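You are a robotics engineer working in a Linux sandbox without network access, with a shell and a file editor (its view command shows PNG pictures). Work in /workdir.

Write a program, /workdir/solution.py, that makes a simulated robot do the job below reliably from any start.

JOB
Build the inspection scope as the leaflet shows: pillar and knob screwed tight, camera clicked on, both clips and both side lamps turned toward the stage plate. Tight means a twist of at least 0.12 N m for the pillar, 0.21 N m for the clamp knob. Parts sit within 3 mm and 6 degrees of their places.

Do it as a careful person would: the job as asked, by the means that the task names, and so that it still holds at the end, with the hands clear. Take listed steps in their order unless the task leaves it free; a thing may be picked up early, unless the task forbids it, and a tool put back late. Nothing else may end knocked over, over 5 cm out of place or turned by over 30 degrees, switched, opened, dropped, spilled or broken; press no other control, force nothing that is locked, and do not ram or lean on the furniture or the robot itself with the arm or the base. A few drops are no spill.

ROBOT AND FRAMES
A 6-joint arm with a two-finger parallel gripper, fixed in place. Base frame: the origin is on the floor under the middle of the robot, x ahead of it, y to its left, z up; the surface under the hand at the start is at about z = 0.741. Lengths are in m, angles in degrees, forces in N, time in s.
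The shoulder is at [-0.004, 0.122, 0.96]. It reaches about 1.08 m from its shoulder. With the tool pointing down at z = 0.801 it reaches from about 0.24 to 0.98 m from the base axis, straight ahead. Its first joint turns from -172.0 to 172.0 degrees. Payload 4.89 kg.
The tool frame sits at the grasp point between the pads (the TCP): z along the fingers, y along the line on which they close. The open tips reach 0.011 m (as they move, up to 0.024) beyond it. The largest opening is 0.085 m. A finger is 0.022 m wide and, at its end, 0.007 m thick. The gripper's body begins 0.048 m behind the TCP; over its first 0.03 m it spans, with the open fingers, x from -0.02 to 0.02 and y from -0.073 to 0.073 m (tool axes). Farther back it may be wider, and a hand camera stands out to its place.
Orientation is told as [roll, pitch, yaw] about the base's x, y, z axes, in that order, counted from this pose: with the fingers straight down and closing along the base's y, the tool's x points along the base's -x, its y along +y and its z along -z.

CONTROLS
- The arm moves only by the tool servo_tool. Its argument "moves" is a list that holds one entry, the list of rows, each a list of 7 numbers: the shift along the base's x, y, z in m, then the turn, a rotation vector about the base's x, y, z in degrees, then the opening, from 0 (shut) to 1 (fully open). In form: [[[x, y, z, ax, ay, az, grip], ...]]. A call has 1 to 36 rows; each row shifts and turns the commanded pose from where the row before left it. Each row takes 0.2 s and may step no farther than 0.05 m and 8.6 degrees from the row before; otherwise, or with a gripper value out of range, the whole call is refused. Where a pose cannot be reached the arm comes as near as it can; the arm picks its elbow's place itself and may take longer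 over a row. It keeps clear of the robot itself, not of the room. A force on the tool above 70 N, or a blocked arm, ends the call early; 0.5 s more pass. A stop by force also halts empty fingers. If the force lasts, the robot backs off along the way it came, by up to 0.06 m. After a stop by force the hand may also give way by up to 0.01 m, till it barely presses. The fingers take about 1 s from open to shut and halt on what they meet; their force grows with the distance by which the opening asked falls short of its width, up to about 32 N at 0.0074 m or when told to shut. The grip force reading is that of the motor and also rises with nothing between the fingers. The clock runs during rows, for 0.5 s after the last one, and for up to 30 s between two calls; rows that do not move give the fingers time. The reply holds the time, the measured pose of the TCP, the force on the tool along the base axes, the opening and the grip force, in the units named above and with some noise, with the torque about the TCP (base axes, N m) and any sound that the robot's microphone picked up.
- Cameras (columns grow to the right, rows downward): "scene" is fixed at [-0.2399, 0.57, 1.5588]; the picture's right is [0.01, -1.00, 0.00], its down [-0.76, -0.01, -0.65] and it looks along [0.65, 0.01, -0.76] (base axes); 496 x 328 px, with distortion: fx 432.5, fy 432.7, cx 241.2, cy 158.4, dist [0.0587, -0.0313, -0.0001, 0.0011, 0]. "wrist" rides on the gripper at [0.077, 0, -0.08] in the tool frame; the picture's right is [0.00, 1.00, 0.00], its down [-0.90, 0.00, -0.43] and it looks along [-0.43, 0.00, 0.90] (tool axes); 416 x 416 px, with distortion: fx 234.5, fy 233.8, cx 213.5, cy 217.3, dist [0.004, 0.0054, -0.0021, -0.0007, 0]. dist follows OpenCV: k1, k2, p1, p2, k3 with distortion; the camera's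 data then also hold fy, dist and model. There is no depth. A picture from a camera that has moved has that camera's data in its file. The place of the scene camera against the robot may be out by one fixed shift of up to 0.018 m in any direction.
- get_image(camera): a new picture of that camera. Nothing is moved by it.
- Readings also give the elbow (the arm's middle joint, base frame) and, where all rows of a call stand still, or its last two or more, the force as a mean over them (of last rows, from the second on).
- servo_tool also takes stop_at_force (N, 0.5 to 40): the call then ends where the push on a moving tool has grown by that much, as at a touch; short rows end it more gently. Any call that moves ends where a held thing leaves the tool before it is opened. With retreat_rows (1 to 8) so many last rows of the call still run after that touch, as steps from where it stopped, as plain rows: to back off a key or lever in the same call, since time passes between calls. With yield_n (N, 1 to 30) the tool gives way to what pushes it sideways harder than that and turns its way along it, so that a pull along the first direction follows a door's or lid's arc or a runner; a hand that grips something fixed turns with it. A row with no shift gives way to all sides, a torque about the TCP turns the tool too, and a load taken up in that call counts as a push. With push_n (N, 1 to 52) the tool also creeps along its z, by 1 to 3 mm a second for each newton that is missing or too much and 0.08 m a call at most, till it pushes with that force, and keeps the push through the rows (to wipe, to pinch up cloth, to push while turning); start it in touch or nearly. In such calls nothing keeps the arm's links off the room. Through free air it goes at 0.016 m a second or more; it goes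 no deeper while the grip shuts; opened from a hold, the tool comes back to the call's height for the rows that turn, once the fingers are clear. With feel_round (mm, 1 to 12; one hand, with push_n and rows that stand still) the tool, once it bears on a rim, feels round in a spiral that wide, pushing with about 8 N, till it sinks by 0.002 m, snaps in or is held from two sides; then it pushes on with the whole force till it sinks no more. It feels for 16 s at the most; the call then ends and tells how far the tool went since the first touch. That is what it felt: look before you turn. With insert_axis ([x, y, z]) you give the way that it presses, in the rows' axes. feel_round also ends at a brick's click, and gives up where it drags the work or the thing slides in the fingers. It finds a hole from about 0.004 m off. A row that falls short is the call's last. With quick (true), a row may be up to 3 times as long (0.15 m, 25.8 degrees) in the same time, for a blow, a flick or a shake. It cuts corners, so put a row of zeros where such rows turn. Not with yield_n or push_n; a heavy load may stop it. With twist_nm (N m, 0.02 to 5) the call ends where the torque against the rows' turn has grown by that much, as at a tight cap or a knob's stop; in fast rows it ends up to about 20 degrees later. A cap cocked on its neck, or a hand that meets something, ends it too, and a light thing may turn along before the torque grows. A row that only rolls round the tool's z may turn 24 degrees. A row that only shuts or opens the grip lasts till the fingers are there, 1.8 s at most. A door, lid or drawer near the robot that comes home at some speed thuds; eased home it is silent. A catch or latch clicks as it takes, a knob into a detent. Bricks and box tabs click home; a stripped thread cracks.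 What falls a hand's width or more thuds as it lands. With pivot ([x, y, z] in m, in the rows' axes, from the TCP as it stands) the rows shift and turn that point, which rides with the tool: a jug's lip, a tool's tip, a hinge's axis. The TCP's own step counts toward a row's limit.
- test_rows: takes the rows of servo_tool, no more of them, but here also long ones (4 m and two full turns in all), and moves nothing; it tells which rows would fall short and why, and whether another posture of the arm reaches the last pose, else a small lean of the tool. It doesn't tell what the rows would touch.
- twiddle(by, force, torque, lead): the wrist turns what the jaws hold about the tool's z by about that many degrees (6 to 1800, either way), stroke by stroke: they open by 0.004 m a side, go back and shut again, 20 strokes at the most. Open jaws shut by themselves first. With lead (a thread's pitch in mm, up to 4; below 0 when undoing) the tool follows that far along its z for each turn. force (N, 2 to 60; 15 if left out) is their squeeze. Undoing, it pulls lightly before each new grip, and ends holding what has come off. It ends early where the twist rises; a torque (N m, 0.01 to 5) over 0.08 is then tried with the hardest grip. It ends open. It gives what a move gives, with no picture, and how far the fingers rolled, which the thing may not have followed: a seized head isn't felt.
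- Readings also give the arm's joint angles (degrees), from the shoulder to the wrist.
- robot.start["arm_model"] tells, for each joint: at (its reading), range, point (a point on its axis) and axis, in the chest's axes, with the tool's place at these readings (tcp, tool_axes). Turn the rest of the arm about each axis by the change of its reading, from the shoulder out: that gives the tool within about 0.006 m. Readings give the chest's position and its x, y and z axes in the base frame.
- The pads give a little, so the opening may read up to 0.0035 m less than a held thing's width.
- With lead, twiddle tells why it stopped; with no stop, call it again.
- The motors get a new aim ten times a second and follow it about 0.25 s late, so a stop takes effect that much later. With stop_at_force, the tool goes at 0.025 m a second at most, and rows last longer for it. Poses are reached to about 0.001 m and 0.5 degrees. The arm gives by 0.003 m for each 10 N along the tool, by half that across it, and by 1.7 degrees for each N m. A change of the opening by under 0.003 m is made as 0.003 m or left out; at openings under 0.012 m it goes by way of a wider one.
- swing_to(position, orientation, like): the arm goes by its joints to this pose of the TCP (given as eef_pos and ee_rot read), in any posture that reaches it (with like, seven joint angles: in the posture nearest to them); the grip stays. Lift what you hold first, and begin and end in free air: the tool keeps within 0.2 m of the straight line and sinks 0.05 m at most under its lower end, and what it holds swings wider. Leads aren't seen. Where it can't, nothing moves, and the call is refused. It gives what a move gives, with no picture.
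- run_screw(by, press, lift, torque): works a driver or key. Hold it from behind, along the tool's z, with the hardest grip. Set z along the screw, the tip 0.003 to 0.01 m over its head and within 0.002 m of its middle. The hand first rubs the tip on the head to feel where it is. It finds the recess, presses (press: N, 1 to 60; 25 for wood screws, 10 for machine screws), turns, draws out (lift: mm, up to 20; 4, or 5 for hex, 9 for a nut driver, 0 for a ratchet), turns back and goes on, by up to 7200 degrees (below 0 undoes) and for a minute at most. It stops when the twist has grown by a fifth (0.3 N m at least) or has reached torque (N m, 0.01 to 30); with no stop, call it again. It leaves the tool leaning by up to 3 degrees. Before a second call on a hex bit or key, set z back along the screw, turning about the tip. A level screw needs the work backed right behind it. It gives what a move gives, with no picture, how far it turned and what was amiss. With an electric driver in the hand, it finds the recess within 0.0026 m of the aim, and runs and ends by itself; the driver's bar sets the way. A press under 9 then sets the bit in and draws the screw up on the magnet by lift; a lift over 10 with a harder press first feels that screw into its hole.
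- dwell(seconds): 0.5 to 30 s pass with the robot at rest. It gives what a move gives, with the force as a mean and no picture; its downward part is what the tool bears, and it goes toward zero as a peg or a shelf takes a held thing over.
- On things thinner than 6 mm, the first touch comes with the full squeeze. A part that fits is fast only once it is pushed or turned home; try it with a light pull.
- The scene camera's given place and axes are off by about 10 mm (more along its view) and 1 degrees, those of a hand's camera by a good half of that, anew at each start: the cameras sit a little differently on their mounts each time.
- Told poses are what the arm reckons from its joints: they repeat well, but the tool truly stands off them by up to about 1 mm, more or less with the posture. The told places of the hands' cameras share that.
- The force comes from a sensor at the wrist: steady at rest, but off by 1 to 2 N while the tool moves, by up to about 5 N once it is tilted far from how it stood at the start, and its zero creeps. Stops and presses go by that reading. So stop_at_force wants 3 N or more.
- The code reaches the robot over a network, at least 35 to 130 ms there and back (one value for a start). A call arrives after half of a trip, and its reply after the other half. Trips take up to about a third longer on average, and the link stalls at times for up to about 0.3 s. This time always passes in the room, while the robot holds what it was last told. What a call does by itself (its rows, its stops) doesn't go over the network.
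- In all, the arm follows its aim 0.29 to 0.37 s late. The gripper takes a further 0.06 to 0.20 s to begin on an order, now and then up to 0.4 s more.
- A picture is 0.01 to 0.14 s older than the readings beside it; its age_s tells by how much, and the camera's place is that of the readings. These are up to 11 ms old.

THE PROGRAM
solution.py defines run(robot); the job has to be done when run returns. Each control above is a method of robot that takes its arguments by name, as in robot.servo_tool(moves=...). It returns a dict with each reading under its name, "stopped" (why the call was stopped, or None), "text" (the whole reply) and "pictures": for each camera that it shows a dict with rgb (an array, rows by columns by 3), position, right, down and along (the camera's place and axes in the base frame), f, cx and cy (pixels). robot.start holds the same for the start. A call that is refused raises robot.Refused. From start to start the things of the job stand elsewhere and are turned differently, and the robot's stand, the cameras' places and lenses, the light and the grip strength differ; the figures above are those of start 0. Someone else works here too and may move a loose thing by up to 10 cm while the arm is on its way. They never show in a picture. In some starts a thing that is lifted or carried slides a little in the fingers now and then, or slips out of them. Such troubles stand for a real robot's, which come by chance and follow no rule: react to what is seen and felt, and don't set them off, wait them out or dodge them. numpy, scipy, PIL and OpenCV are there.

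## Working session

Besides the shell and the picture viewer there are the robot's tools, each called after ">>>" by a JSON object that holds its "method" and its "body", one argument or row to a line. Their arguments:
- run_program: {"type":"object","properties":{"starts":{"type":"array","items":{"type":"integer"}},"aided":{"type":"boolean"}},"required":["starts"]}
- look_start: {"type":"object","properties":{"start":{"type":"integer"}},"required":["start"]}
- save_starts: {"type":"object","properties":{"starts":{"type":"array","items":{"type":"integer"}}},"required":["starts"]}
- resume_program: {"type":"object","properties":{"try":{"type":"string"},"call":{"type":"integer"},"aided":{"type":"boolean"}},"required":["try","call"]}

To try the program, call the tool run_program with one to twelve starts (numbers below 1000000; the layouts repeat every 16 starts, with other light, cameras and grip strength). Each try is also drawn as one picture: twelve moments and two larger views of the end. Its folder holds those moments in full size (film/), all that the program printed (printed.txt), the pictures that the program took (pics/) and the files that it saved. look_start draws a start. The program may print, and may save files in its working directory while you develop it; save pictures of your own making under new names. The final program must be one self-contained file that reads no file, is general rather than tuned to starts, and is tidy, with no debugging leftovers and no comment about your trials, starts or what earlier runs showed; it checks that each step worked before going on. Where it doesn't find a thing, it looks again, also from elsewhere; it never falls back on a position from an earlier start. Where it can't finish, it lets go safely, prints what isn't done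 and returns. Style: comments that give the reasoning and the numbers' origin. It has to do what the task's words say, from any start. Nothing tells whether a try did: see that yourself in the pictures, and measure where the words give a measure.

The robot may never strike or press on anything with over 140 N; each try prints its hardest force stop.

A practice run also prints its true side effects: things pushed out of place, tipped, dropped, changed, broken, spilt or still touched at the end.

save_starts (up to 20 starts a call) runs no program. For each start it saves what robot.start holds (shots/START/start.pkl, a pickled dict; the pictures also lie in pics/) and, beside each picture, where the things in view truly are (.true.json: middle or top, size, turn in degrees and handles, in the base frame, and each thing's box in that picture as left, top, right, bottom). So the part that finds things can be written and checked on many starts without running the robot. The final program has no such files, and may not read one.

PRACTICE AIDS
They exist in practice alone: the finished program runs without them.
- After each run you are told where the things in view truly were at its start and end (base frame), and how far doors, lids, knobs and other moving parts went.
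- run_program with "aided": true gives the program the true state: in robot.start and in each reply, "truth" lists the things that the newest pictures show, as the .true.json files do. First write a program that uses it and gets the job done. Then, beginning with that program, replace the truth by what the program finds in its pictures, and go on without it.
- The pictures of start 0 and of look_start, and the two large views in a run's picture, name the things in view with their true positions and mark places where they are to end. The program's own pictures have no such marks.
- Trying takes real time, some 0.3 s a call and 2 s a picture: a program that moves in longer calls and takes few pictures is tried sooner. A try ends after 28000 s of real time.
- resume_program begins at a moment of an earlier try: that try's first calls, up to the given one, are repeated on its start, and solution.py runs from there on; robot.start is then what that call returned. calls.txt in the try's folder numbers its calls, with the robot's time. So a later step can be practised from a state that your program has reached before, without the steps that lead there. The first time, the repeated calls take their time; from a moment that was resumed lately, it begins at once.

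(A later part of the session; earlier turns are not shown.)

```bash
cd /workdir && cat src/10_geometry.py src/20_shapes.py src/50_arm.py src/62_calibrate.py
```

```text
import copy
import functools
import itertools

import cv2
import numpy as np
from scipy import ndimage
from scipy.spatial import ConvexHull, cKDTree
from scipy.spatial.transform import Rotation

MM = 0.001
X, Y, Z = np.eye(3)


# ---------------------------------------------------------------- poses (4 x 4 matrices)

def unit(v):
    v = np.asarray(v, float)
    return v / np.maximum(np.linalg.norm(v, axis=-1, keepdims=True), 1e-12)


def pose(p=(0, 0, 0), R=None):
    T = np.eye(4)
    T[:3, 3] = p
    if R is not None:
        T[:3, :3] = R
    return T


def shift(x=0.0, y=0.0, z=0.0):
    return pose((x, y, z))


def turn(axis, degrees):
    return pose(R=Rotation.from_rotvec(unit(axis) * np.radians(degrees)).as_matrix())


def moved(T, by):
    """T shifted along the base's axes."""
    return pose(T[:3, 3] + by, T[:3, :3])


def inv(T):
    return pose(-T[:3, :3].T @ T[:3, 3], T[:3, :3].T)


def apply(T, points):
    return np.asarray(points, float) @ T[:3, :3].T + T[:3, 3]


def spread_out(poses, points):
    """The points at each of several poses."""
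    return points @ poses[:, :3, :3].transpose(0, 2, 1) + poses[:, None, :3, 3]


def poses_of(positions, rotations):
    T = np.tile(np.eye(4), (len(positions), 1, 1))
    T[:, :3, 3], T[:, :3, :3] = positions, rotations
    return T


def turn_between(A, B):
    """The angle in degrees between the orientations of poses."""
    return np.degrees(np.arccos(np.clip(((A[..., :3, :3] * B[..., :3, :3]).sum((-1, -2)) - 1) / 2, -1, 1)))


def twisted(T, step):
    """T after a small step (shift, rotation vector) in its own axes."""
    return pose(apply(T, step[:3]), (Rotation.from_matrix(T[:3, :3]) * Rotation.from_rotvec(step[3:])).as_matrix())


def step_between(A, B):
    """The step that takes A to B, the reverse of twisted."""
    D = inv(A) @ B
    return np.r_[D[:3, 3], Rotation.from_matrix(D[:3, :3]).as_rotvec()]


def angle_between(a, b):
    return float(np.degrees(np.arctan2(np.linalg.norm(np.cross(a, b)), np.dot(a, b))))


def tilt_of(T):
    return angle_between(T[:3, 2], Z)


def yaw_of(T):
    return float(np.degrees(np.arctan2(T[1, 0], T[0, 0])))


def wrap(degrees):
    return (degrees + 180.0) % 360.0 - 180.0


def aligned(T, axis, about=(0, 0, 0)):
    """T with its z laid along axis by the shortest turn about one of its own points."""
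    w = np.cross(T[:3, 2], axis)
    w = w if np.linalg.norm(w) > 1e-9 else T[:3, 0]
    R = turn(w, angle_between(T[:3, 2], axis))[:3, :3] @ T[:3, :3]
    return pose(apply(T, about) - R @ np.asarray(about, float), R)


# ---------------------------------------------------------------- shapes
# A solid is a grid of points, rows along its profile and columns round it, given in mm.

def lathe(profile, at=(0, 0, 0), lean=0.0):
    """A turned solid. The profile (radius, height) runs outward at the foot, then up, then inward."""
    profile = np.array(profile, float)
    n = 48 if profile[:, 0].max() > 17 else 32 if profile[:, 0].max() > 6 else 20
    a = np.arange(n) * 2 * np.pi / n
    r = profile[:, :1] * (1 + 0.25 * (np.pi / n) ** 2)      # centres the polygon on the true circle
    grid = np.stack([r * np.cos(a), r * np.sin(a), profile[:, 1:] + 0 * a], -1)
    return apply(pose(at) @ turn(Y, lean), grid)


def tube(bore, outer, z0, z1, at=(0, 0, 0), chamfer=0.0):
    top = [(bore + chamfer, z1), (bore, z1 - chamfer)] if chamfer else [(bore, z1)]
    return lathe([(bore, z0), (outer, z0), (outer, z1)] + top + [(bore, z0)], at)


def block(xs, ys, zs, corner=0.0):
    """A box whose upright edges may be rounded."""
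    outline = []
    for k, (i, j) in enumerate(((1, 1), (0, 1), (0, 0), (1, 0))):
        middle = np.array([xs[i], ys[j]]) - corner * (np.array([i, j]) * 2 - 1)
        for a in np.radians(90 * k + (np.linspace(0, 90, 6) if corner else np.zeros(1))):
            outline.append(middle + corner * np.array([np.cos(a), np.sin(a)]))
    outline = np.array(outline)
    centre = outline * 0 + outline.mean(0)
    rows = ((centre, zs[0]), (outline, zs[0]), (outline, zs[1]), (centre, zs[1]))
    return np.array([np.c_[xy, np.full(len(xy), z)] for xy, z in rows], float)


def hose(path, radius):
    """A round rod along a path of (x, z) points."""
    path = np.array([(x, 0, z) for x, z in path], float)
    across = np.cross(Y, unit(np.gradient(path, axis=0)))
    a = np.arange(16)[None, :, None] * np.pi / 8
    return path[:, None] + radius * (across[:, None] * np.cos(a) + Y * np.sin(a))


def within(points, grid, margin):
    """Which points lie inside the outline of an upright solid, seen from above."""
    hull = cv2.convexHull(grid.reshape(-1, 3)[:, :2].astype(np.float32))
    return np.array([cv2.pointPolygonTest(hull, (float(x), float(y)), True) > -margin for x, y, _ in points])


class Shape:
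    """A part's model: triangles (to tell what hides what), points on its edges (to fit it to
    pictures) and points on its skin (for colours and clearances). solids: (colour, grid) pairs;
    fused: the solids are one flat casting, so their edges end where they run into each other."""

    def __init__(self, solids, fused=False, pitch=1.5):
        edges, triangles, skins = [], [], []
        for k, (colour, grid) in enumerate(solids):
            a, b, c, d = grid[:-1], np.roll(grid, -1, 1)[:-1], np.roll(grid, -1, 1)[1:], grid[1:]
            normal = unit(np.cross(c - a, d - b))
            tri = np.r_[np.stack([a, b, c], 2).reshape(-1, 3, 3), np.stack([a, c, d], 2).reshape(-1, 3, 3)]
            cross = np.cross(tri[:, 1] - tri[:, 0], tri[:, 2] - tri[:, 0])
            area = np.linalg.norm(cross, axis=1) / 2
            triangles.append(tri[area > 1e-6])
            skins.append(self._skin(tri, cross, area, 1.7 * pitch, k))
            first = 0 if np.allclose(grid[0], grid[-1]) else 1
            start = np.r_[a[first:].reshape(-1, 3), a.reshape(-1, 3)]
            end = np.r_[b[first:].reshape(-1, 3), d.reshape(-1, 3)]
            n1 = np.r_[normal[first:].reshape(-1, 3), normal.reshape(-1, 3)]
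            n2 = np.r_[np.roll(normal, 1, 0)[first:].reshape(-1, 3), np.roll(normal, 1, 1).reshape(-1, 3)]
            length = np.linalg.norm(end - start, axis=1)
            real = (length > 1e-6) & ((n1 * n2).sum(1) < 0.9999)
            count = np.ceil(length / pitch).astype(int) * real
            i = np.repeat(np.arange(len(count)), count)
            along = (np.arange(len(i)) - np.repeat(np.cumsum(count) - count, count) + 0.5) / count[i]
            points = start[i] + (end - start)[i] * along[:, None]
            keep = np.ones(len(i), bool)
            for other in (g for j, (_, g) in enumerate(solids) if fused and j != k):
                keep &= ~within(points, other, 0.05)
            edges.append(np.c_[points * MM, unit(end - start)[i], n1[i], n2[i], length[i] / count[i] * MM,
                               np.full(len(i), k)][keep])
        e, s = np.concatenate(edges), np.concatenate(skins)
        self.points, self.tangents, self.n1, self.n2 = e[:, 0:3], e[:, 3:6], e[:, 6:9], e[:, 9:12]
        self.lengths, self.solid = e[:, 12], e[:, 13].astype(int)
        self.sharp = (self.n1 * self.n2).sum(1) < np.cos(np.radians(35))
        self.lottery = (np.arange(len(e)) * 0.6180339887) % 1.0      # thins edge points out evenly
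        self.triangles = np.concatenate(triangles) * MM
        self.triangle_solid = np.repeat(np.arange(len(solids)), [len(t) for t in triangles])
        self.skin, self.skin_normals, self.skin_solid = s[:, :3] * MM, s[:, 3:6], s[:, 6].astype(int)
        self.colours = np.array([colour for colour, _ in solids])
        self.corners = np.unique(self.triangles.reshape(-1, 3).round(5), axis=0)
        self.middle = (self.corners.min(0) + self.corners.max(0)) / 2
        self.sparse = np.r_[self.skin[::1 + len(self.skin) // 350], self.corners[::1 + len(self.corners) // 150]]
        self.radius = np.linalg.norm(self.corners - self.middle, axis=1).max()

    @staticmethod
    def _skin(tri, cross, area, pitch, solid):
        n = max(8, int(area.sum() / pitch ** 2))
        k = np.arange(n) + 0.5
        i = np.searchsorted(np.cumsum(area), k / n * area.sum())
        u, v = np.sqrt((k * 0.7548776662) % 1.0)[:, None], ((k * 0.5698402910) % 1.0)[:, None]
        points = tri[i, 0] * (1 - u) + tri[i, 1] * u * (1 - v) + tri[i, 2] * u * v
        return np.c_[points, unit(cross[i]), np.full(n, solid)]

    def mass_centre(self):
        volumes = np.linalg.det(self.triangles)
        return volumes @ self.triangles.sum(1) / 4 / volumes.sum()

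    def resting(self, down):
        """The pose in which it comes to rest on the level z = 0 when put down with this side."""
        faces, down = ConvexHull(self.corners).equations, unit(down)
        depth = -(faces[:, :3] @ self.mass_centre + faces[:, 3])
        for _ in range(8):                                   # it tips onto the face under its centre of mass
            down = faces[np.argmax(faces[:, :3] @ down / depth), :3]
        return self.touching(down)

    def touching(self, down):
        """The pose in which it just touches the level z = 0 with this side."""
        T = inv(aligned(np.eye(4), -unit(down)))
        return moved(T, -np.r_[apply(T, self.middle)[:2], apply(T, self.corners)[:, 2].min()])

    def hides(self, eye, points):
        """Which points the shape hides from the eye (all in its own frame)."""
        rays = points - eye
        reach = np.linalg.norm(rays, axis=1)
        near = np.linalg.norm(np.cross(rays / reach[:, None], self.middle - eye), axis=1) < self.radius
        hidden = np.zeros(len(points), bool)
        if near.any():
            a, b, c = (self.triangles[:, k] - eye for k in range(3))
            bc = np.cross(b, c)
            det = (a * bc).sum(1)
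            f = det < -1e-13                                 # the triangles that face the eye
            a, b, c, det = a[f], b[f], c[f], det[f, None]
            r = rays[near].astype(np.float32)
            u, v, w = (r @ (m / det).T.astype(np.float32) for m in (bc[f], np.cross(c, a), np.cross(a, b)))
            ahead = (1 + 0.6 * MM / reach[near, None]).astype(np.float32)
            hidden[near] = ((np.minimum(np.minimum(u, v), w) >= 0) & (u + v + w > ahead)).any(1)
        return hidden


# ---------------------------------------------------------------- the hand and the arm

FULL = 0.0853                        # the opening that the fingers read when wide open
DOWN = pose(R=np.diag([-1.0, 1.0, -1.0]))      # the tool at roll = pitch = yaw = 0
LENS = shift(0.077, 0, -0.080) @ turn(Y, -25.54) @ turn(Z, 90)      # the hand camera, in the tool's frame


def tip_reach(opening):
    """How far the tips stand beyond the TCP: each finger swings on a link of 57.5 mm, which
    gives the stated 11 mm when open and 24 mm when shut."""
    return 0.011 - 0.044 + np.sqrt(0.0575 ** 2 - (0.037 - (FULL - opening) / 2) ** 2)


class Box:
    def __init__(self, T, half):
        self.T, self.half = T, np.asarray(half, float)
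        self.corners = apply(T, self.half * (np.indices((2, 2, 2)).reshape(3, -1).T * 2 - 1))

    def distance(self, points):
        """Distance to the box, below zero inside it."""
        q = np.abs((points - self.T[:3, 3]) @ self.T[:3, :3]) - self.half
        return np.linalg.norm(np.maximum(q, 0), axis=-1) + np.minimum(q.max(-1), 0)

    def wire(self, pitch):
        """Points along the box's edges."""
        c = self.corners
        return np.concatenate([np.linspace(c[i], c[i + k], 2 + int(np.linalg.norm(c[i] - c[i + k]) / pitch))
                               for k in (1, 2, 4) for i in range(8) if not i & k])

    def shell(self, pitch):
        """Points on the box's faces."""
        axes = [np.linspace(-h, h, 2 + int(2 * h / pitch)) for h in self.half]
        grid = np.stack(np.meshgrid(*axes), -1).reshape(-1, 3)
        return apply(self.T, grid[(np.abs(grid) > self.half - 1e-9).any(1)])


def link(a, b, width, thickness):
    """A box from a to b, which are (y, z) in the tool's frame, in mm; its width lies along x."""
    a, b = np.array([0.0, *a]), np.array([0.0, *b])
    along = unit(b - a)
    return Box(pose((a + b) / 2 * MM, np.c_[X, np.cross(along, X), along]),
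               np.array([width, thickness, np.linalg.norm(b - a)]) / 2 * MM)


@functools.lru_cache(maxsize=None)
def hand_boxes(tenths):
    """The hand's +y half at an opening in tenths of a mm, as measured in pictures of it: pad,
    finger back, knuckle, outer link, inner link, palm; then the camera and its strut."""
    h, tip = tenths / 20, tip_reach(tenths * 1e-4) / MM
    elbow = (54 + 0.26 * h, -62 - 0.62 * h)
    return [link((h + 3.3, tip - 37.5), (h + 3.3, tip), 22, 6.6),
            link((h + 8, tip - 42), (h + 8, tip - 4), 16, 9),
            link((h + 14.5, tip - 54), (h + 14.5, tip - 37.5), 29, 25),
            link((h + 21, tip - 42), elbow, 29, 19),
            link((13.2, -80), (h + 7.6, tip - 41), 39, 13),
            link((0, -110), (0, -62), 38, 76),
            Box(LENS @ shift(z=-0.013), (0.017, 0.017, 0.016)),
            Box(shift(0.052, 0, -0.115) @ turn(Y, -28), (0.025, 0.008, 0.007))]


@functools.lru_cache(maxsize=None)
def hand_points(millimetres):
    """Points on the fingers, and on the rest of the hand, at an opening."""
    boxes = hand_boxes(10 * millimetres)
    fingers = np.concatenate([p for b in boxes[:2] for p in (b.wire(3 * MM), b.shell(7 * MM))])
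    rest = np.concatenate([b.shell(8 * MM) for b in boxes[2:6]])
    camera = np.concatenate([b.shell(8 * MM) for b in boxes[6:]])
    return np.r_[fingers, fingers * (1, -1, 1)], np.r_[rest, rest * (1, -1, 1), camera]


def blind_spots(view, tool, opening):
    """The pixels that the fingers and their links cover."""
    mask = np.zeros(view.rgb.shape[:2], np.uint8)
    for box in hand_boxes(round(opening * 1e4))[:6]:
        for side in (1, -1):
            c = apply(inv(view.T) @ tool, box.wire(0.01) * (1, side, 1))
            uv = view.pixels(c[c[:, 2] > 0.02])
            cv2.fillConvexPoly(mask, cv2.convexHull(np.round(uv).astype(np.int32)), 1)
    return cv2.dilate(mask, np.ones((5, 5), np.uint8)) > 0


class Kinematics:
    """The arm's inverse kinematics, in the posture that it starts in (elbow up, wrist down).
    The lengths are taken from the start's arm_model."""

    def __init__(self, start):
        m = start["arm_model"]
        p, axis = np.array(m["point"]), np.array(m["axis"])
        self.foot = np.array(start["chest position"]) + p[0]
        left = axis[1]

        def across(v):
            return np.linalg.norm(v - left * (v @ left))

        self.upper, self.fore = across(p[3] - p[1]), across(p[4] - p[3])
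        self.side = (p[5] - p[0]) @ left
        self.knuckle = abs((p[6] - p[5]) @ axis[5])
        self.hand = (np.array(m["tcp"]) - p[5]) @ np.array(m["tool_axes"][2])

    def solve(self, T):
        """For tool poses (n, 4, 4): the elbow's bend, the second wrist joint and the roll joint in
        degrees (the bend is 0 out of reach), and points along the links with their radii."""
        tool = T[:, :3, 2]
        wrist = T[:, :3, 3] - self.hand * tool
        w = wrist - self.foot
        q1 = np.arctan2(w[:, 1], w[:, 0]) - np.arcsin(self.side / np.maximum(np.hypot(w[:, 0], w[:, 1]), 0.14))
        out = np.c_[np.cos(q1), np.sin(q1), 0 * q1]
        left = np.cross(Z, out)
        ahead = unit(np.cross(tool, left))
        second = wrist - self.knuckle * ahead
        u, z = ((second - self.foot) * out).sum(1), second[:, 2] - self.foot[2]
        bend = np.arccos(np.clip((u * u + z * z - self.upper ** 2 - self.fore ** 2)
                                 / (2 * self.upper * self.fore), -1, 1))
        q2 = np.arctan2(u, z) - np.arctan2(self.fore * np.sin(bend), self.upper + self.fore * np.cos(bend))
        elbow = self.foot + self.upper * (np.sin(q2)[:, None] * out + np.cos(q2)[:, None] * Z)
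        first = second - self.side * left
        roll = np.arctan2((T[:, :3, 1] * ahead).sum(1), -(T[:, :3, 0] * ahead).sum(1))
        swing = np.arccos(np.clip((tool * left).sum(1), -1, 1))
        # Housings as strings of balls; their lengths and radii are those seen in the pictures.
        links = ((elbow - 0.02 * left, elbow + 0.16 * left, 0.062, 4), (elbow, first, 0.044, 11),
                 (first - 0.012 * left, second, 0.046, 6), (second - 0.025 * ahead, wrist, 0.046, 5),
                 (wrist - 0.025 * tool, wrist + (self.hand - 0.138) * tool, 0.043, 7))
        balls = np.concatenate([np.linspace(a, b, n, axis=1) for a, b, _, n in links], 1)
        radii = np.concatenate([np.full(n, r) for _, _, r, n in links])
        return np.degrees(bend), np.degrees(swing), np.degrees(roll), balls, radii

    def coordinates(self, T):
        """A pose as azimuth, radius, height, lean (two numbers) and spin. Going straight in these
        goes round the robot, and the spin is counted so that the roll joint never has to wrap."""
        x, y, _ = T[:3, 3] - self.foot
        azimuth = np.arctan2(y, x)
        local = turn(Z, -np.degrees(azimuth)) @ T
        upright = aligned(local, -Z)
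        lean = Rotation.from_matrix(local[:3, :3] @ upright[:3, :3].T).as_rotvec()
        roll = self.solve(T[None])[2][0]
        spin = wrap(yaw_of(upright @ DOWN) + roll) - roll
        return np.array([azimuth, np.hypot(x, y), T[2, 3], lean[0], lean[1], np.radians(spin)])

    def poses(self, c):
        about = Rotation.from_rotvec
        R = about(c[:, :1] * Z) * about(np.c_[c[:, 3:5], 0 * c[:, 0]]) * about(c[:, 5:] * Z)
        p = np.c_[self.foot[:2] + c[:, 1:2] * np.c_[np.cos(c[:, 0]), np.sin(c[:, 0])], c[:, 2]]
        return poses_of(p, R.as_matrix() @ DOWN[:3, :3])

    def strain(self, T, terrain):
        """0 for easy poses, more near the arm's limits, and infinite where it can't go or where a
        link would touch the room, the hand camera or the fingers."""
        bend, swing, roll, balls, radii = self.solve(T)
        gap = terrain.link_gap(balls)
        hand = spread_out(T, np.array([LENS[:3, 3], (0, 0.05, -0.06), (0, -0.05, -0.06), (0, 0, 0)]))
        own = (np.linalg.norm(hand[:, :, None] - balls[:, None, :20], axis=3) - radii[:20]).min((1, 2))
        sideways = np.abs(swing - 90)
        possible = (bend > 14) & (bend < 150) & (sideways < 66) & (np.abs(roll) < 170) & (gap > 0) & (own > 0.045)
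        near = (np.maximum(35 - bend, 0) / 15 + np.maximum(sideways - 45, 0) / 15
                + np.maximum(np.abs(roll) - 155, 0) / 15 + np.maximum(0.02 - gap, 0) / 0.02)
        return np.where(possible, near, np.inf)


# ---------------------------------------------------------------- how the hand camera sits
# It stands up to 15 mm and a degree off its told place. The open pads, which every picture shows,
# give the shift; views of the base from many sides give the rest.

PADS = Shape([("black", block((-11, 11), sorted((side * FULL / 2 / MM, side * (FULL / 2 / MM + 6.6))),
                              (tip_reach(FULL) / MM - 37.5, tip_reach(FULL) / MM))) for side in (1, -1)])


def view_of_pads(views):
    """A view in the tool's frame in which all but the fingers is washed out."""
    view = copy.copy(views[0])
    view.smooth = np.percentile([v.smooth for v in views], 75, axis=0).astype(np.float32)
    view.told, view.T, view.blind = LENS, LENS, np.zeros_like(view.blind)
    return view


def rough_mount(pads):
    """The shift of the camera that puts the pads' outlines between dark and light."""
    e = visible_edges(pads, Body(PADS, np.eye(4)), spacing=5)
    tips = e.outline & (PADS.points[e.index, 2] > -0.012)
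    points, out = apply(inv(LENS), PADS.points[e.index[tips]]), 1.5 * e.normal[tips]
    grey = np.log(pads.smooth.mean(2) + 10)

    def contrast(shifts):
        uv = pads.pixels(points - shifts)
        return np.clip(sample(grey, uv + out) - sample(grey, uv - out), -0.2, 0.6).mean(1)

    shifts = np.stack(np.meshgrid(*[np.arange(-22, 23) * MM] * 3), -1).reshape(-1, 1, 3)
    return pose(shifts[np.concatenate([contrast(some) for some in np.array_split(shifts, 45)]).argmax(), 0])


def fine_mount(mount, pads, views, base, others):
    """Fits the mount and the base's pose together."""
    first, fingers = mount, Body(PADS, np.eye(4))
    for reach in (8, 5, 3, 2, 2):
        for view in (pads, *views):
            view.T = view.told @ mount
        matches = [Match(pads, fingers, (), reach)] + [Match(view, base, others, reach) for view in views]
        for scale in np.geomspace(reach, reach / 2.5, 4):
            H, g = np.zeros((12, 12)), np.zeros(12)
            H[:6, :6], H[6:, 6:] = spread(2, 1), spread(10, 10)
            g[:6] = -H[:6, :6] @ step_between(first, mount)
            for m in matches:
                r, w, by_body, by_camera = m.equations(scale)
                J = np.c_[by_camera, by_body * (m.body is base)]
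                H += (J.T * w) @ J
                g += (J.T * w) @ r
            step = np.linalg.solve(H, g)
            mount, base.T = twisted(mount, step[:6]), twisted(base.T, step[6:])
            for view in (pads, *views):
                view.T = view.told @ mount
    return mount
```

```bash
cd /workdir; ls src; wc -l src/*.py; grep -n "SPY" src/*.py; head -30 src/10_geometry.py; grep -n "0.9 *+" src/*.py
```

```text
10_geometry.py
20_shapes.py
30_models.py
40_fit.py
45_find.py
50_arm.py
55_terrain.py
60_motion.py
62_calibrate.py
65_bench.py
70_grasp.py
75_steps.py
80_hand.py
85_job.py
    99 src/10_geometry.py
   136 src/20_shapes.py
    69 src/30_models.py
   224 src/40_fit.py
   279 src/45_find.py
   158 src/50_arm.py
    58 src/55_terrain.py
   213 src/60_motion.py
    54 src/62_calibrate.py
   332 src/65_bench.py
   235 src/70_grasp.py
    39 src/75_steps.py
   218 src/80_hand.py
   495 src/85_job.py
  2609 total
src/85_job.py:241:            SPY.note("stroke", round(rolled), round(a), np.round(force, 1), round(twist, 2))
import copy
import functools
import itertools

import cv2
import numpy as np
from scipy import ndimage
from scipy.spatial import ConvexHull, cKDTree
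from scipy.spatial.transform import Rotation

MM = 0.001
X, Y, Z = np.eye(3)


# ---------------------------------------------------------------- poses (4 x 4 matrices)

def unit(v):
    v = np.asarray(v, float)
    return v / np.maximum(np.linalg.norm(v, axis=-1, keepdims=True), 1e-12)


def pose(p=(0, 0, 0), R=None):
    T = np.eye(4)
    T[:3, 3] = p
    if R is not None:
        T[:3, :3] = R
    return T


def shift(x=0.0, y=0.0, z=0.0):
src/85_job.py:364:            if abs(self.askew(lens_arm)) < 0.9 + 0.15 * k and self.askew(ring_lamp) < 1.5 + 0.3 * k:
```

```bash
cd /workdir; cat src/85_job.py
```

```text
# ---------------------------------------------------------------- building

STIFFNESS = 6.7 / MM          # of the arm across the tool, as stated, in N per m
TIGHTER = 1.5                 # times the torque asked for: the wrist reads it to about 0.03 N m


def pecks(sight):
    """Offsets to try when a part lands on a rim, the likeliest first: a honeycomb finer than any
    chamfer is wide. A flat view leaves the aim less sure along the line of sight."""
    along = unit(sight * (1, 1, 0))
    doubt = 0.7 + 1.3 * (1 - sight[2] ** 2) ** 2
    grid = sorted(((i + j % 2 / 2, 0.87 * j) for i in range(-6, 7) for j in range(-4, 5)),
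                  key=lambda p: np.hypot(p[0] / doubt, p[1] / 0.7))
    return [(u * along + v * np.cross(Z, along)) * 0.9 * MM for u, v in grid[:37]]


class Builder:
    def __init__(self, robot):
        self.robot, self.arm = robot, Arm(robot)
        self.bench = Bench(self.arm)
        self.hand = Hand(self.arm, self.bench)
        self.final = False          # whether the held part is on its way to its seat, or only to a free spot
        self.failures = 0           # how often it has failed to get there

    def survey(self):
        for _ in range(3):
            self.bench = self.hand.bench = Bench(self.arm)
            try:
                return self.bench.survey(View(self.robot.start["pictures"]["scene"]))
            except Trouble as trouble:
                print(f"Looking over the bench: {trouble}")
        raise Hopeless("the bench could not be looked over")

    def built(self, name):
        return next(b for b in self.bench.built if b.name == name)

    def seat_of(self, step):
        seat = self.bench.base.T @ step.seat
        if step.mate in (None, "pillar"):
            return seat
        lens_arm = self.built("lens arm")                   # the rest rides on it
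        return turned(seat, self.seat_of(lens_arm.step), -self.askew(lens_arm))

    def goals(self, step):
        """The poses in which a part may go in, with prices: one that must be turned later costs more."""
        price = 0.0 if step.name in ROUND else 1.5
        yaws = range(0, 360, 15) if step.name in ROUND | {"clip", "lamp"} else [0]
        return [(self.seat_of(step) @ turn(Z, yaw) @ shift(z=step.drop), price * (yaw != 0)) for yaw in yaws]

    # ------------------------------------------------------------ lining up

    def sight_base(self, views):
        """Refits the base with what is on it. One view alone moves it less readily, and needs all the
        edges that it can get; with more, the parts that can turn in their seats are left out."""
        bench, mm = self.bench, 2 if len(views) > 1 else 0.5
        riders = [b for b in bench.built if len(views) == 1 or b.name not in SWIVELS]
        others = [b for b in bench.around(bench.base) if b not in riders]
        fit(bench.base, views, others, spread((mm, mm, mm / 2), (0.1, 0.1, mm / 2)), aligned(bench.base.T, Z), (6, 3, 2, 2), riders)
        for body in bench.built:
            body.T = bench.base.T @ body.seat

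    def aims(self, step, yaw, view):
        """For each rim, the pose at seat level in line with which the part passes it, from a new view."""
        bench = self.bench
        self.sight_base([view])
        self.hand.sight(view)
        seat = self.seat_of(step)
        if step.mate:
            mate = self.built(step.mate)
            probe = Body(mate.shape, mate.T)
            fit(probe, [view], bench.around(mate), spread((0.4, 0.4, 0.1), (0.02, 0.02, 0.3)), reaches=(2, 2))
            at = apply(inv(mate.step.seat), step.seat[:3, 3] + Z * step.rims[-1])
            seat = moved(seat, (apply(probe.T, at) - seat[:3, 3]) * (1, 1, 0))
        seat = seat @ turn(Z, yaw_of(inv(seat) @ aligned(self.hand.part, seat[:3, 2])) if step.name in ROUND else yaw)
        if len(step.rims) == 1:
            return [seat]
        rod = self.built("rod")                             # it leans in its socket
        probe = Body(rod.shape, rod.T)
        weight = spread_about(rod.T @ shift(z=0.011), rod, (0.2, 0.2, 0.1), (1, 1, 0.1))
        fit(probe, [view], bench.around(rod), weight, reaches=(6, 3, 2))
        return [moved(seat, (apply(probe.T, (0, 0, 0.132)) - apply(seat, (0, 0.03, step.rims[0]))) * (1, 1, 0)), seat]

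    def line_up(self, step, goal):
        """Brings the part to 4 mm over its first rim, seeing it and the base in the same pictures."""
        hand, bench, arm = self.hand, self.bench, self.arm
        yaw = yaw_of(inv(self.seat_of(step)) @ goal)
        hand.carry(goal)
        for k in range(5):
            view = bench.checked(arm.picture())
            if bench.base.doubted:
                raise Trouble("the base has moved")
            before = arm.in_hand
            aims = self.aims(step, yaw, view)
            if k > 1 and np.linalg.norm((arm.in_hand - before)[:3, 3]) < 0.6 * MM:
                break
            if not hand.as_planned() and hand.suited([(aims[-1] @ shift(z=step.drop + MM), 0.0)], 0.0) is None:
                raise Trouble("it has shifted in the fingers")
            hover = aims[0] @ shift(z=step.rims[0] + 0.004)
            hand.move(moved(hover, Z * max(0.0, (hand.part - hover)[2, 3])), 0.004, rest=2)
            if hand.move(hover, 0.004, rest=3, stop_at_force=5):
                raise Trouble("it met something on the way down")
            arm.recentre()
        return aims

    # ------------------------------------------------------------ putting in

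    def height(self, aim):
        return (inv(aim) @ self.hand.part)[2, 3]

    def pass_rim(self, aim, rim, free, depth=4 * MM):
        """Feels the part over a rim: it is told to go some 3 mm lower, so the arm's give presses it
        on with 10 N at most unless it goes in. Gives the aim at which it went in."""
        hand, arm = self.hand, self.arm
        landings = []
        for offset in pecks(unit((hand.part - arm.tool @ LENS)[:3, 3])):
            for _ in range(3):
                at = moved(aim, offset)
                hand.move(moved(at, Z * (rim + 1.5 * MM)), 0.002, rest=1)
                hand.move(moved(at, Z * (rim - depth)), 0.001, rest=4)
                force = (arm.feel() - free)[:3]
                if force[2] < 2.5:
                    return moved(at, force * (1, 1, 0) / STIFFNESS)
                landings.append(self.height(aim))
                rim, depth = max(landings[-3:]), 3 * MM
                hand.move(moved(at, Z * (rim + 1.5 * MM)), 0.002)
                if np.linalg.norm(force[:2]) < 0.35 * force[2] and landings[-1] > rim - 0.6 * MM:
                    break
                offset = offset + unit(force * (1, 1, 0)) * 0.5 * MM      # a chamfer points the way
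        raise Trouble("it doesn't go in")

    def lower(self, step, goal, floor):
        """Feels the part in, and down until it bears at about a height over its seat. Gives its aim
        and what the wrist reads in free air."""
        hand, arm = self.hand, self.arm
        aims = self.line_up(step, goal)
        free, aim = arm.feel(), aims[0]
        for aim, rim in zip(aims, step.rims):
            if rim > floor + step.drop + 5 * MM:
                aim = self.pass_rim(aim, rim, free)
        slack = np.clip((step.rims[-1] - floor) / 2, 2.2 * MM, 3.3 * MM)      # nearer to home than to the rim
        for _ in range(4):
            near = floor + step.drop + 0.004
            if self.height(aim) < near + 0.002 or not hand.move(aim @ shift(z=near), 0.003, 2, stop_at_force=8):
                hand.move(aim @ shift(z=floor - 0.004), 0.0008, rest=3, stop_at_force=6)
            if self.height(aim) < floor + step.drop + slack:
                return aim, free
            aim = self.pass_rim(aim, self.height(aim), free, 3 * MM)
        raise Trouble("it doesn't go home")

    def press(self, free, most):
        """Pushes down ever harder, by some 2.5 N a call, until a snap is heard, the push has reached
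        most or the pads slide. Tells whether it snapped."""
        arm, pushes = self.arm, [-np.inf] * 3
        while not arm.heard("snap") and pushes[-1] < most and not pushes[-3] + 1.5 > pushes[-1] > 8 and len(pushes) < 30:
            arm.line(moved(arm.aim, -Z * 1.2 * MM), rest=3)
            pushes.append((arm.feel() - free)[2])
        snapped = arm.heard("snap")
        arm.line(moved(arm.tool, -Z * 0.3 * MM), rest=2)
        return snapped

    def click(self, step, goal):
        """Presses the camera on. Where the pads slide before it snaps, the shut fingers press on its top."""
        hand, arm = self.hand, self.arm
        _, free = self.lower(step, goal, 0.002)
        snapped = self.press(free, 32)
        camera = hand.let_go()
        if self.confirm(step, camera) and not snapped:
            top = pose(apply(camera.T, (0, 0, 0.046)), (camera.T @ hand.grasp.T)[:3, :3]) @ shift(z=-tip_reach(0))
            arm.grip(0)
            arm.travel(moved(top, Z * 0.015), self.bench.terrain())
            free = arm.feel()
            arm.line(moved(top, -Z * 0.003), 0.001, rest=2, stop_at_force=5)
            snapped = self.press(free, 40)
            arm.line(moved(top, Z * 0.03), 0.005)
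            arm.grip(FULL)
            if not snapped:
                print("No click was heard from the camera, though it was pressed on with 40 N.")

    def in_thread(self, step):
        """Whether the held part may have caught its thread: lifting it would lift the base."""
        off = inv(self.seat_of(step)) @ self.hand.part
        return bool(step.torque) and np.linalg.norm(off[:2, 3]) < 4.5 * MM and off[2, 3] < step.thread - MM and tilt_of(off) < 7

    def screw(self, step, undo=0):
        """Screws the held part tight, or undoes it by so many degrees."""
        hand, arm = self.hand, self.arm
        if hand.grasp.T[2, 2] > -0.999:
            return self.strokes(step, undo)
        if not hand.as_planned():                           # take it anew, along its axis
            straight = aligned(hand.part, Z) @ hand.grasp.T
            arm.grip(hand.grasp.width + GAP, rest=2)
            arm.line(straight, 0.003, rest=2)
            hand.seat(inv(hand.grasp.T), self.bench.held)
        if undo:
            return arm.took(self.robot.twiddle(by=-undo, force=32, torque=3 * step.torque, lead=-step.pitch / MM))
        for _ in range(5):
            reply = arm.took(self.robot.twiddle(by=1800, force=15, torque=TIGHTER * step.torque, lead=step.pitch / MM))
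            if "torque" in (reply["stopped"] or ""):
                return
            if not hand.holding():
                raise Trouble("it has left the fingers")
        raise Trouble("it doesn't get tight")

    def strokes(self, step, undo):
        """Screws with a leaning tool, where the arm can't stand it straight: the hand swings round the
        screw's axis, and takes hold anew for each stroke. The axis is known to a millimetre only, which
        would drag the base; so at each of its halts the hand learns to give way to the side."""
        hand, arm, terrain = self.hand, self.arm, self.bench.terrain()
        sense = 1 if undo else -1
        axis, start, width = aligned(hand.part, Z), arm.tool, hand.grasp.width
        angles = np.arange(-75, 76, 15)
        sinks = -MM, max(0.0, self.height(self.seat_of(step)))
        tools = np.array([[turned(start, axis, sense * a, sink) for a in angles] for sink in sinks])
        good = np.isfinite(awkwardness(arm.kinematics, terrain, tools, 0.0).sum(0) + crowding(tools[1], terrain, width))
        first = angles[~good & (angles < 0)].max(initial=-90) + 15
        last = angles[~good & (angles > 0)].min(initial=90) - 15
        if last - first < 30:
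            raise Trouble("the hand has no room to swing")
        halts = np.linspace(first, last, 1 + int(np.ceil((last - first) / 30)))
        give, free, a, rolled, firm = np.zeros((len(halts), 3)), [], 0, 0, 0

        def swing(b, press):
            sink = press - sense * step.pitch * rolled / 360
            arm.follow([moved(turned(start, axis, sense * c, sink), [np.interp(c, halts, g) for g in give.T])
                        for c in np.linspace(a, b, 2 + int(abs(b - a) / 8))[1:]], rest=2)
            return b

        for k in itertools.cycle(range(1, len(halts))):
            if k == 1:
                arm.grip(width + GAP, rest=2)
                free.append(arm.feel())
                a = swing(first, -0.5 * MM)
                free.append(arm.feel())
                arm.grip(0, rest=2)
            a, rolled = swing(halts[k], 0.3 * MM), rolled + halts[k] - a
            force, torque = np.split(arm.feel() - np.median(free[-6:], axis=0), 2)
            twist = (torque + np.cross((arm.tool - axis)[:3, 3], force))[2]
            give[k:None if len(free) == 2 else k + 1] += 0.7 * force * (1, 1, 0) / STIFFNESS
            SPY.note("stroke", round(rolled), round(a), np.round(force, 1), round(twist, 2))
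            # The pads slip at about 0.25 N m on the pillar and 0.3 on the knob, which spares the threads.
            firm += twist > step.torque + 0.03
            if rolled >= undo if undo else twist > step.torque + 0.07 or firm > 2:
                return
            if rolled > 360 * (step.thread / step.pitch + 2.5):
                raise Trouble("it doesn't get tight")

    # ------------------------------------------------------------ checking

    def inspect(self, body, views, guesses=()):
        """Fits a part on the base to views from two sides, or up to four where it is hard to make out.
        guesses: other poses to begin from, in the base's frame."""
        bench, size = self.bench, body.shape.radius
        guesses = [inv(bench.base.T) @ body.T, *guesses]
        for k in range(4):
            views += bench.looks([body.middle], 0.14 + size, apart=views, size=size + 0.03)
            if len(views) > 1:
                self.sight_base(views)
                fits = []
                for T in guesses:
                    body.T = bench.base.T @ T
                    fit(body, views, bench.around(body), spread_about(pose(body.middle), body, (2, 2, 1), 3), reaches=(6, 3, 2))
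                    fits.append((likeness(body, views, bench.around(body)), body.T))
                body.likeness, body.T = max(fits, key=lambda pair: pair[0])
                if body.likeness > LIKELY:
                    break
        body.doubted, body.seat = False, inv(bench.base.T) @ body.T

    def inspect_arms(self):
        views = []
        for body in map(self.built, ("lens arm", "ring lamp")):
            self.inspect(body, views, [body.step.seat @ turn(Z, yaw) for yaw in range(-9, 10, 2)])

    def confirm(self, step, body):
        """Looks whether a part that left the hand sits in its seat. If not, it is loose or missing again."""
        bench = self.bench
        if body.name != step.name or np.linalg.norm((body.T - self.seat_of(step))[:2, 3]) > 0.02:
            bench.lose(body)
            return False
        bench.loose.append(body)
        views = [bench.checked(self.arm.picture())]
        self.inspect(body, views)
        seat = self.seat_of(step)
        if body.likeness < SURE:                            # it may have stuck on its way, or slid on
            yaw = yaw_of(inv(seat) @ body.T)
            poses = [seat @ turn(Z, yaw + a) for a in (range(0, 360, 10) if step.name in ("clip", "lamp") else [0])]
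            for T in scan(body.shape, poses, np.arange(0, step.rims[0] + 0.004, MM)[:, None] * Z, views, 3):
                probe = Body(body.shape, T)
                fit(probe, views, bench.around(body), spread_about(pose(probe.middle), probe, 2, 3), reaches=(4, 2))
                probe.likeness = likeness(probe, views, bench.around(body))
                if probe.likeness > body.likeness + 0.1:
                    body.T, body.likeness = probe.T, probe.likeness
        # The arms droop by 3 degrees until the knob is tight; a plate that lies on its rim leans by 3.2.
        off, lean = inv(seat) @ body.T, 2.2 if step.name == "plate" else 7
        rise = 0.6 * step.thread or 2.8 * MM
        if body.likeness < GONE:
            bench.lose(body)
        elif -5 * MM < off[2, 3] < rise and np.linalg.norm(off[:2, 3]) < 4.5 * MM and tilt_of(off) < lean:
            bench.loose.remove(body)
            body.step, body.seat = step, inv(bench.base.T) @ body.T
            bench.built.append(body)
        return body in bench.built

    def askew(self, body):
        """The turn that would set a seated part right."""
        return -yaw_of(inv(self.seat_of(body.step)) @ body.T)

    # ------------------------------------------------------------ setting right

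    def swivel(self, body, yaw=0.0, beyond=0.0):
        """Takes hold of a seated part and turns it toward a yaw in its seat, as far as one grasp
        allows. It first goes on beyond that by so many degrees."""
        bench, hand, arm = self.bench, self.hand, self.arm
        bench.update()
        wanted, axis, options = self.askew(body) + yaw, aligned(body.T, Z), []
        for share in (1, 1 / 2, 1 / 3, 1 / 5):
            way = [turned(body.T, axis, a) for a in np.linspace(0, share * wanted, 3 + int(abs(share * wanted) / 12))]
            grasp = choose_grasp(arm.kinematics, bench.terrain(body), body.name, [(way[0], 0.0)], [(way[-1], 0.0)], 0.01, via=way[1:-1])
            if grasp:
                options.append((grasp.cost + 1 / share, share, grasp))
                if grasp.cost < 6:
                    break
        if not options:
            raise Hopeless(f"there is no way to turn the {body.name}")
        _, share, grasp = min(options, key=lambda option: option[0])
        hand.take(body, grasp)
        axis, start = aligned(hand.part, Z), arm.aim
        angle = yaw - yaw_of(inv(self.seat_of(body.step)) @ hand.part) if share == 1 else share * wanted
        angles = [*np.linspace(0, angle + beyond, 4 + int(abs(angle) / 3)), *[angle + beyond] * 3, angle + beyond / 2, angle]
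        arm.follow([turned(start, axis, a) for a in angles], 3, stop_at_force=15)

    def turn_knob(self, knob, undo):
        self.bench.update()
        here = [(aligned(knob.T, Z), 0.0)]
        knob.T, grasp = here[0][0], choose_grasp(self.arm.kinematics, self.bench.terrain(knob), knob.name, here, here, 0.01, True)
        if grasp is None:
            raise Hopeless("there is no way to turn the knob")
        self.hand.take(knob, grasp)
        self.screw(knob.step, undo)

    def rework(self, action, body, *amounts):
        """Acts on a part that can't leave its seat, and tries again after any trouble."""
        for _ in range(4):
            try:
                return action(body, *amounts)
            except Trouble as trouble:
                print(f"{body.name}: {trouble}")
            finally:
                if self.bench.held:
                    self.bench.built.append(self.hand.let_go())
                self.inspect(body, [])
        raise Hopeless(f"the {body.name} could not be set right")

    def true_arms(self):
        """The knob drags the arms round as it clamps them, by up to the 7 degrees that the rod's play
        allows. Then it is slackened, and the lens arm is set ahead by as much as a short turn of the
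        knob drags it. The rod takes the ring lamp along, 3 degrees behind the lens arm."""
        knob, lens_arm, ring_lamp = map(self.built, ("knob", "lens arm", "ring lamp"))
        drags = []
        for k in range(7):
            before = self.askew(lens_arm)
            self.inspect_arms()
            if abs(self.askew(lens_arm)) < 0.9 + 0.15 * k and self.askew(ring_lamp) < 1.5 + 0.3 * k:
                return
            drags.append(self.askew(lens_arm) - before)
            ahead = np.clip(np.mean(drags[1:]) if k else min(1.5, drags[0]), -1, 6.5)       # the first turns drag most
            self.rework(self.turn_knob, knob, 120)
            self.inspect_arms()
            self.rework(self.swivel, lens_arm, ahead, max(0.0, 3.3 - ahead) * (self.askew(ring_lamp) > 0.7))
            self.rework(self.turn_knob, knob, 0)
        print("The arms could not be clamped quite straight.")

    # ------------------------------------------------------------ the steps

    def face_front(self, camera):
        """Looks at the camera's sides until it is clear which one bears the label."""
        views = list(self.bench.close_views)
        ahead = yaw_of(self.bench.ahead(camera.middle) @ DOWN)
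        for azimuth in sorted((yaw_of(camera.T) + 90 * k for k in range(4)), key=lambda a: abs(wrap(a - ahead))):
            views += self.bench.looks([camera.middle], 0.14, like=turn(Z, azimuth) @ turn(Y, -35) @ DOWN, size=0.045)
            camera.T, margin = front_first(camera, views)
            if margin > 0.15:
                return

    def fetch(self, step):
        """Takes a part for the step, or one that is in its way. Tells whether the grasp can place it."""
        bench, kinematics = self.bench, self.arm.kinematics
        for body in [b for b in bench.loose if b.name == step.name]:
            bench.looks([body.middle], 0.3, size=0.15)
            if not bench.examine(body):
                bench.lose(body)
            elif body.misses > 2:
                bench.dismiss(body)
            if bench.missing or any(b.doubted for b in bench.loose):
                raise Trouble("things have moved")
            if body.name == "camera":
                self.face_front(body)
            grasp, final = plan_move(kinematics, bench.terrain(body), bench.mat, body, self.goals(step),
                                     step.rims[0] + 0.02, bool(step.torque))
            if grasp:
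                self.hand.take(body, grasp)
                return final
        for other in sorted(neighbours(body, bench.loose, 0.06), key=lambda b: np.linalg.norm(b.middle - body.middle)):
            terrain = bench.terrain(other)
            spots = free_spots(bench.terrain(), bench.mat, kinematics.foot)
            places = stations(terrain, spots, other.name, other.shape.resting(-other.T[2, :3]))
            grasp = choose_grasp(kinematics, terrain, other.name, [(other.T, 0.0)], places, 0.03)
            if grasp and bench.examine(other):
                self.hand.take(other, grasp)
                return False
        raise (Trouble if bench.dismiss(body) else Hopeless)(f"there is no way to take the {step.name}")

    def attempt(self, step):
        """Goes on with a step from wherever the last attempt left it."""
        bench, hand = self.bench, self.hand
        fresh = bench.held is None
        if fresh:
            bench.update()
            if step.mate == "lens arm":
                self.inspect_arms()
            self.final, self.failures = self.fetch(step), 0
        if self.in_thread(step) and hand.holding():
            self.screw(step)
            return self.release(step)
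        if not hand.lift():
            return self.confirm(step, hand.let_go())
        if not fresh:
            self.failures += 1
            bench.update()
        planned = fresh and hand.as_planned()
        if not self.final:
            return hand.set_down(hand.grasp.goal) if planned else hand.park()
        goal = hand.grasp.goal if planned else hand.suited(self.goals(step), step.rims[0] + 0.02)
        if goal is None or self.failures > 2:
            return hand.park()
        if step.name == "camera":
            return self.click(step, goal)
        self.lower(step, goal, step.thread)
        if step.torque:
            self.screw(step)
        self.release(step)

    def release(self, step):
        body = self.hand.let_go()
        body.T = moved(body.T, Z * (self.seat_of(step) - body.T)[2, 3])
        self.confirm(step, body)

    def do(self, step):
        for _ in range(24):
            body = next((b for b in self.bench.built if b.step is step), None)
            try:
                if body is None:
                    self.attempt(step)
                elif body.doubted:
                    self.bench.built.remove(body)
                    self.confirm(step, body)
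                elif abs(self.askew(body)) > SWIVELS.get(step.name, 360):
                    self.swivel(body)
                    self.confirm(step, self.hand.let_go())
                else:
                    return self.true_arms() if step.name == "knob" else None
            except Trouble as trouble:
                print(f"{step.name}: {trouble}")
        raise Hopeless(f"the {step.name} could not be fitted")

    def retire(self, step):
        """Leaves the hand empty and well clear of everything."""
        bench, hand, arm = self.bench, self.hand, self.arm
        for k in range(6):
            try:
                if bench.held and (bench.base and self.in_thread(step) or not hand.lift()):
                    hand.let_go()
                elif bench.held and k < 3:
                    hand.park()
                elif bench.held:                            # on whatever lies under it
                    hand.move(moved(hand.part, -Z * 0.3), 0.004, stop_at_force=4)
                    hand.let_go()
                terrain = bench.terrain()
                clear = [moved(T, Z * rise) for T in (told_pose(self.robot.start), arm.aim) for rise in (0.15, 0.1, 0.05, 0)]
                return arm.travel(next((T for T in clear if arm.route(T, terrain) is not None), arm.aim), terrain)
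            except Trouble as trouble:
                print(f"Clearing the hand: {trouble}")


def run(robot):
    builder, step = Builder(robot), STEPS[0]
    try:
        builder.survey()
        for step in STEPS:
            builder.do(step)
        print("The scope is built.")
    except Exception as cause:                              # whatever it is, the hand must still be cleared
        print(f"Not done: {', '.join(s.name for s in STEPS[STEPS.index(step):])} ({cause}).")
    builder.retire(step)
```

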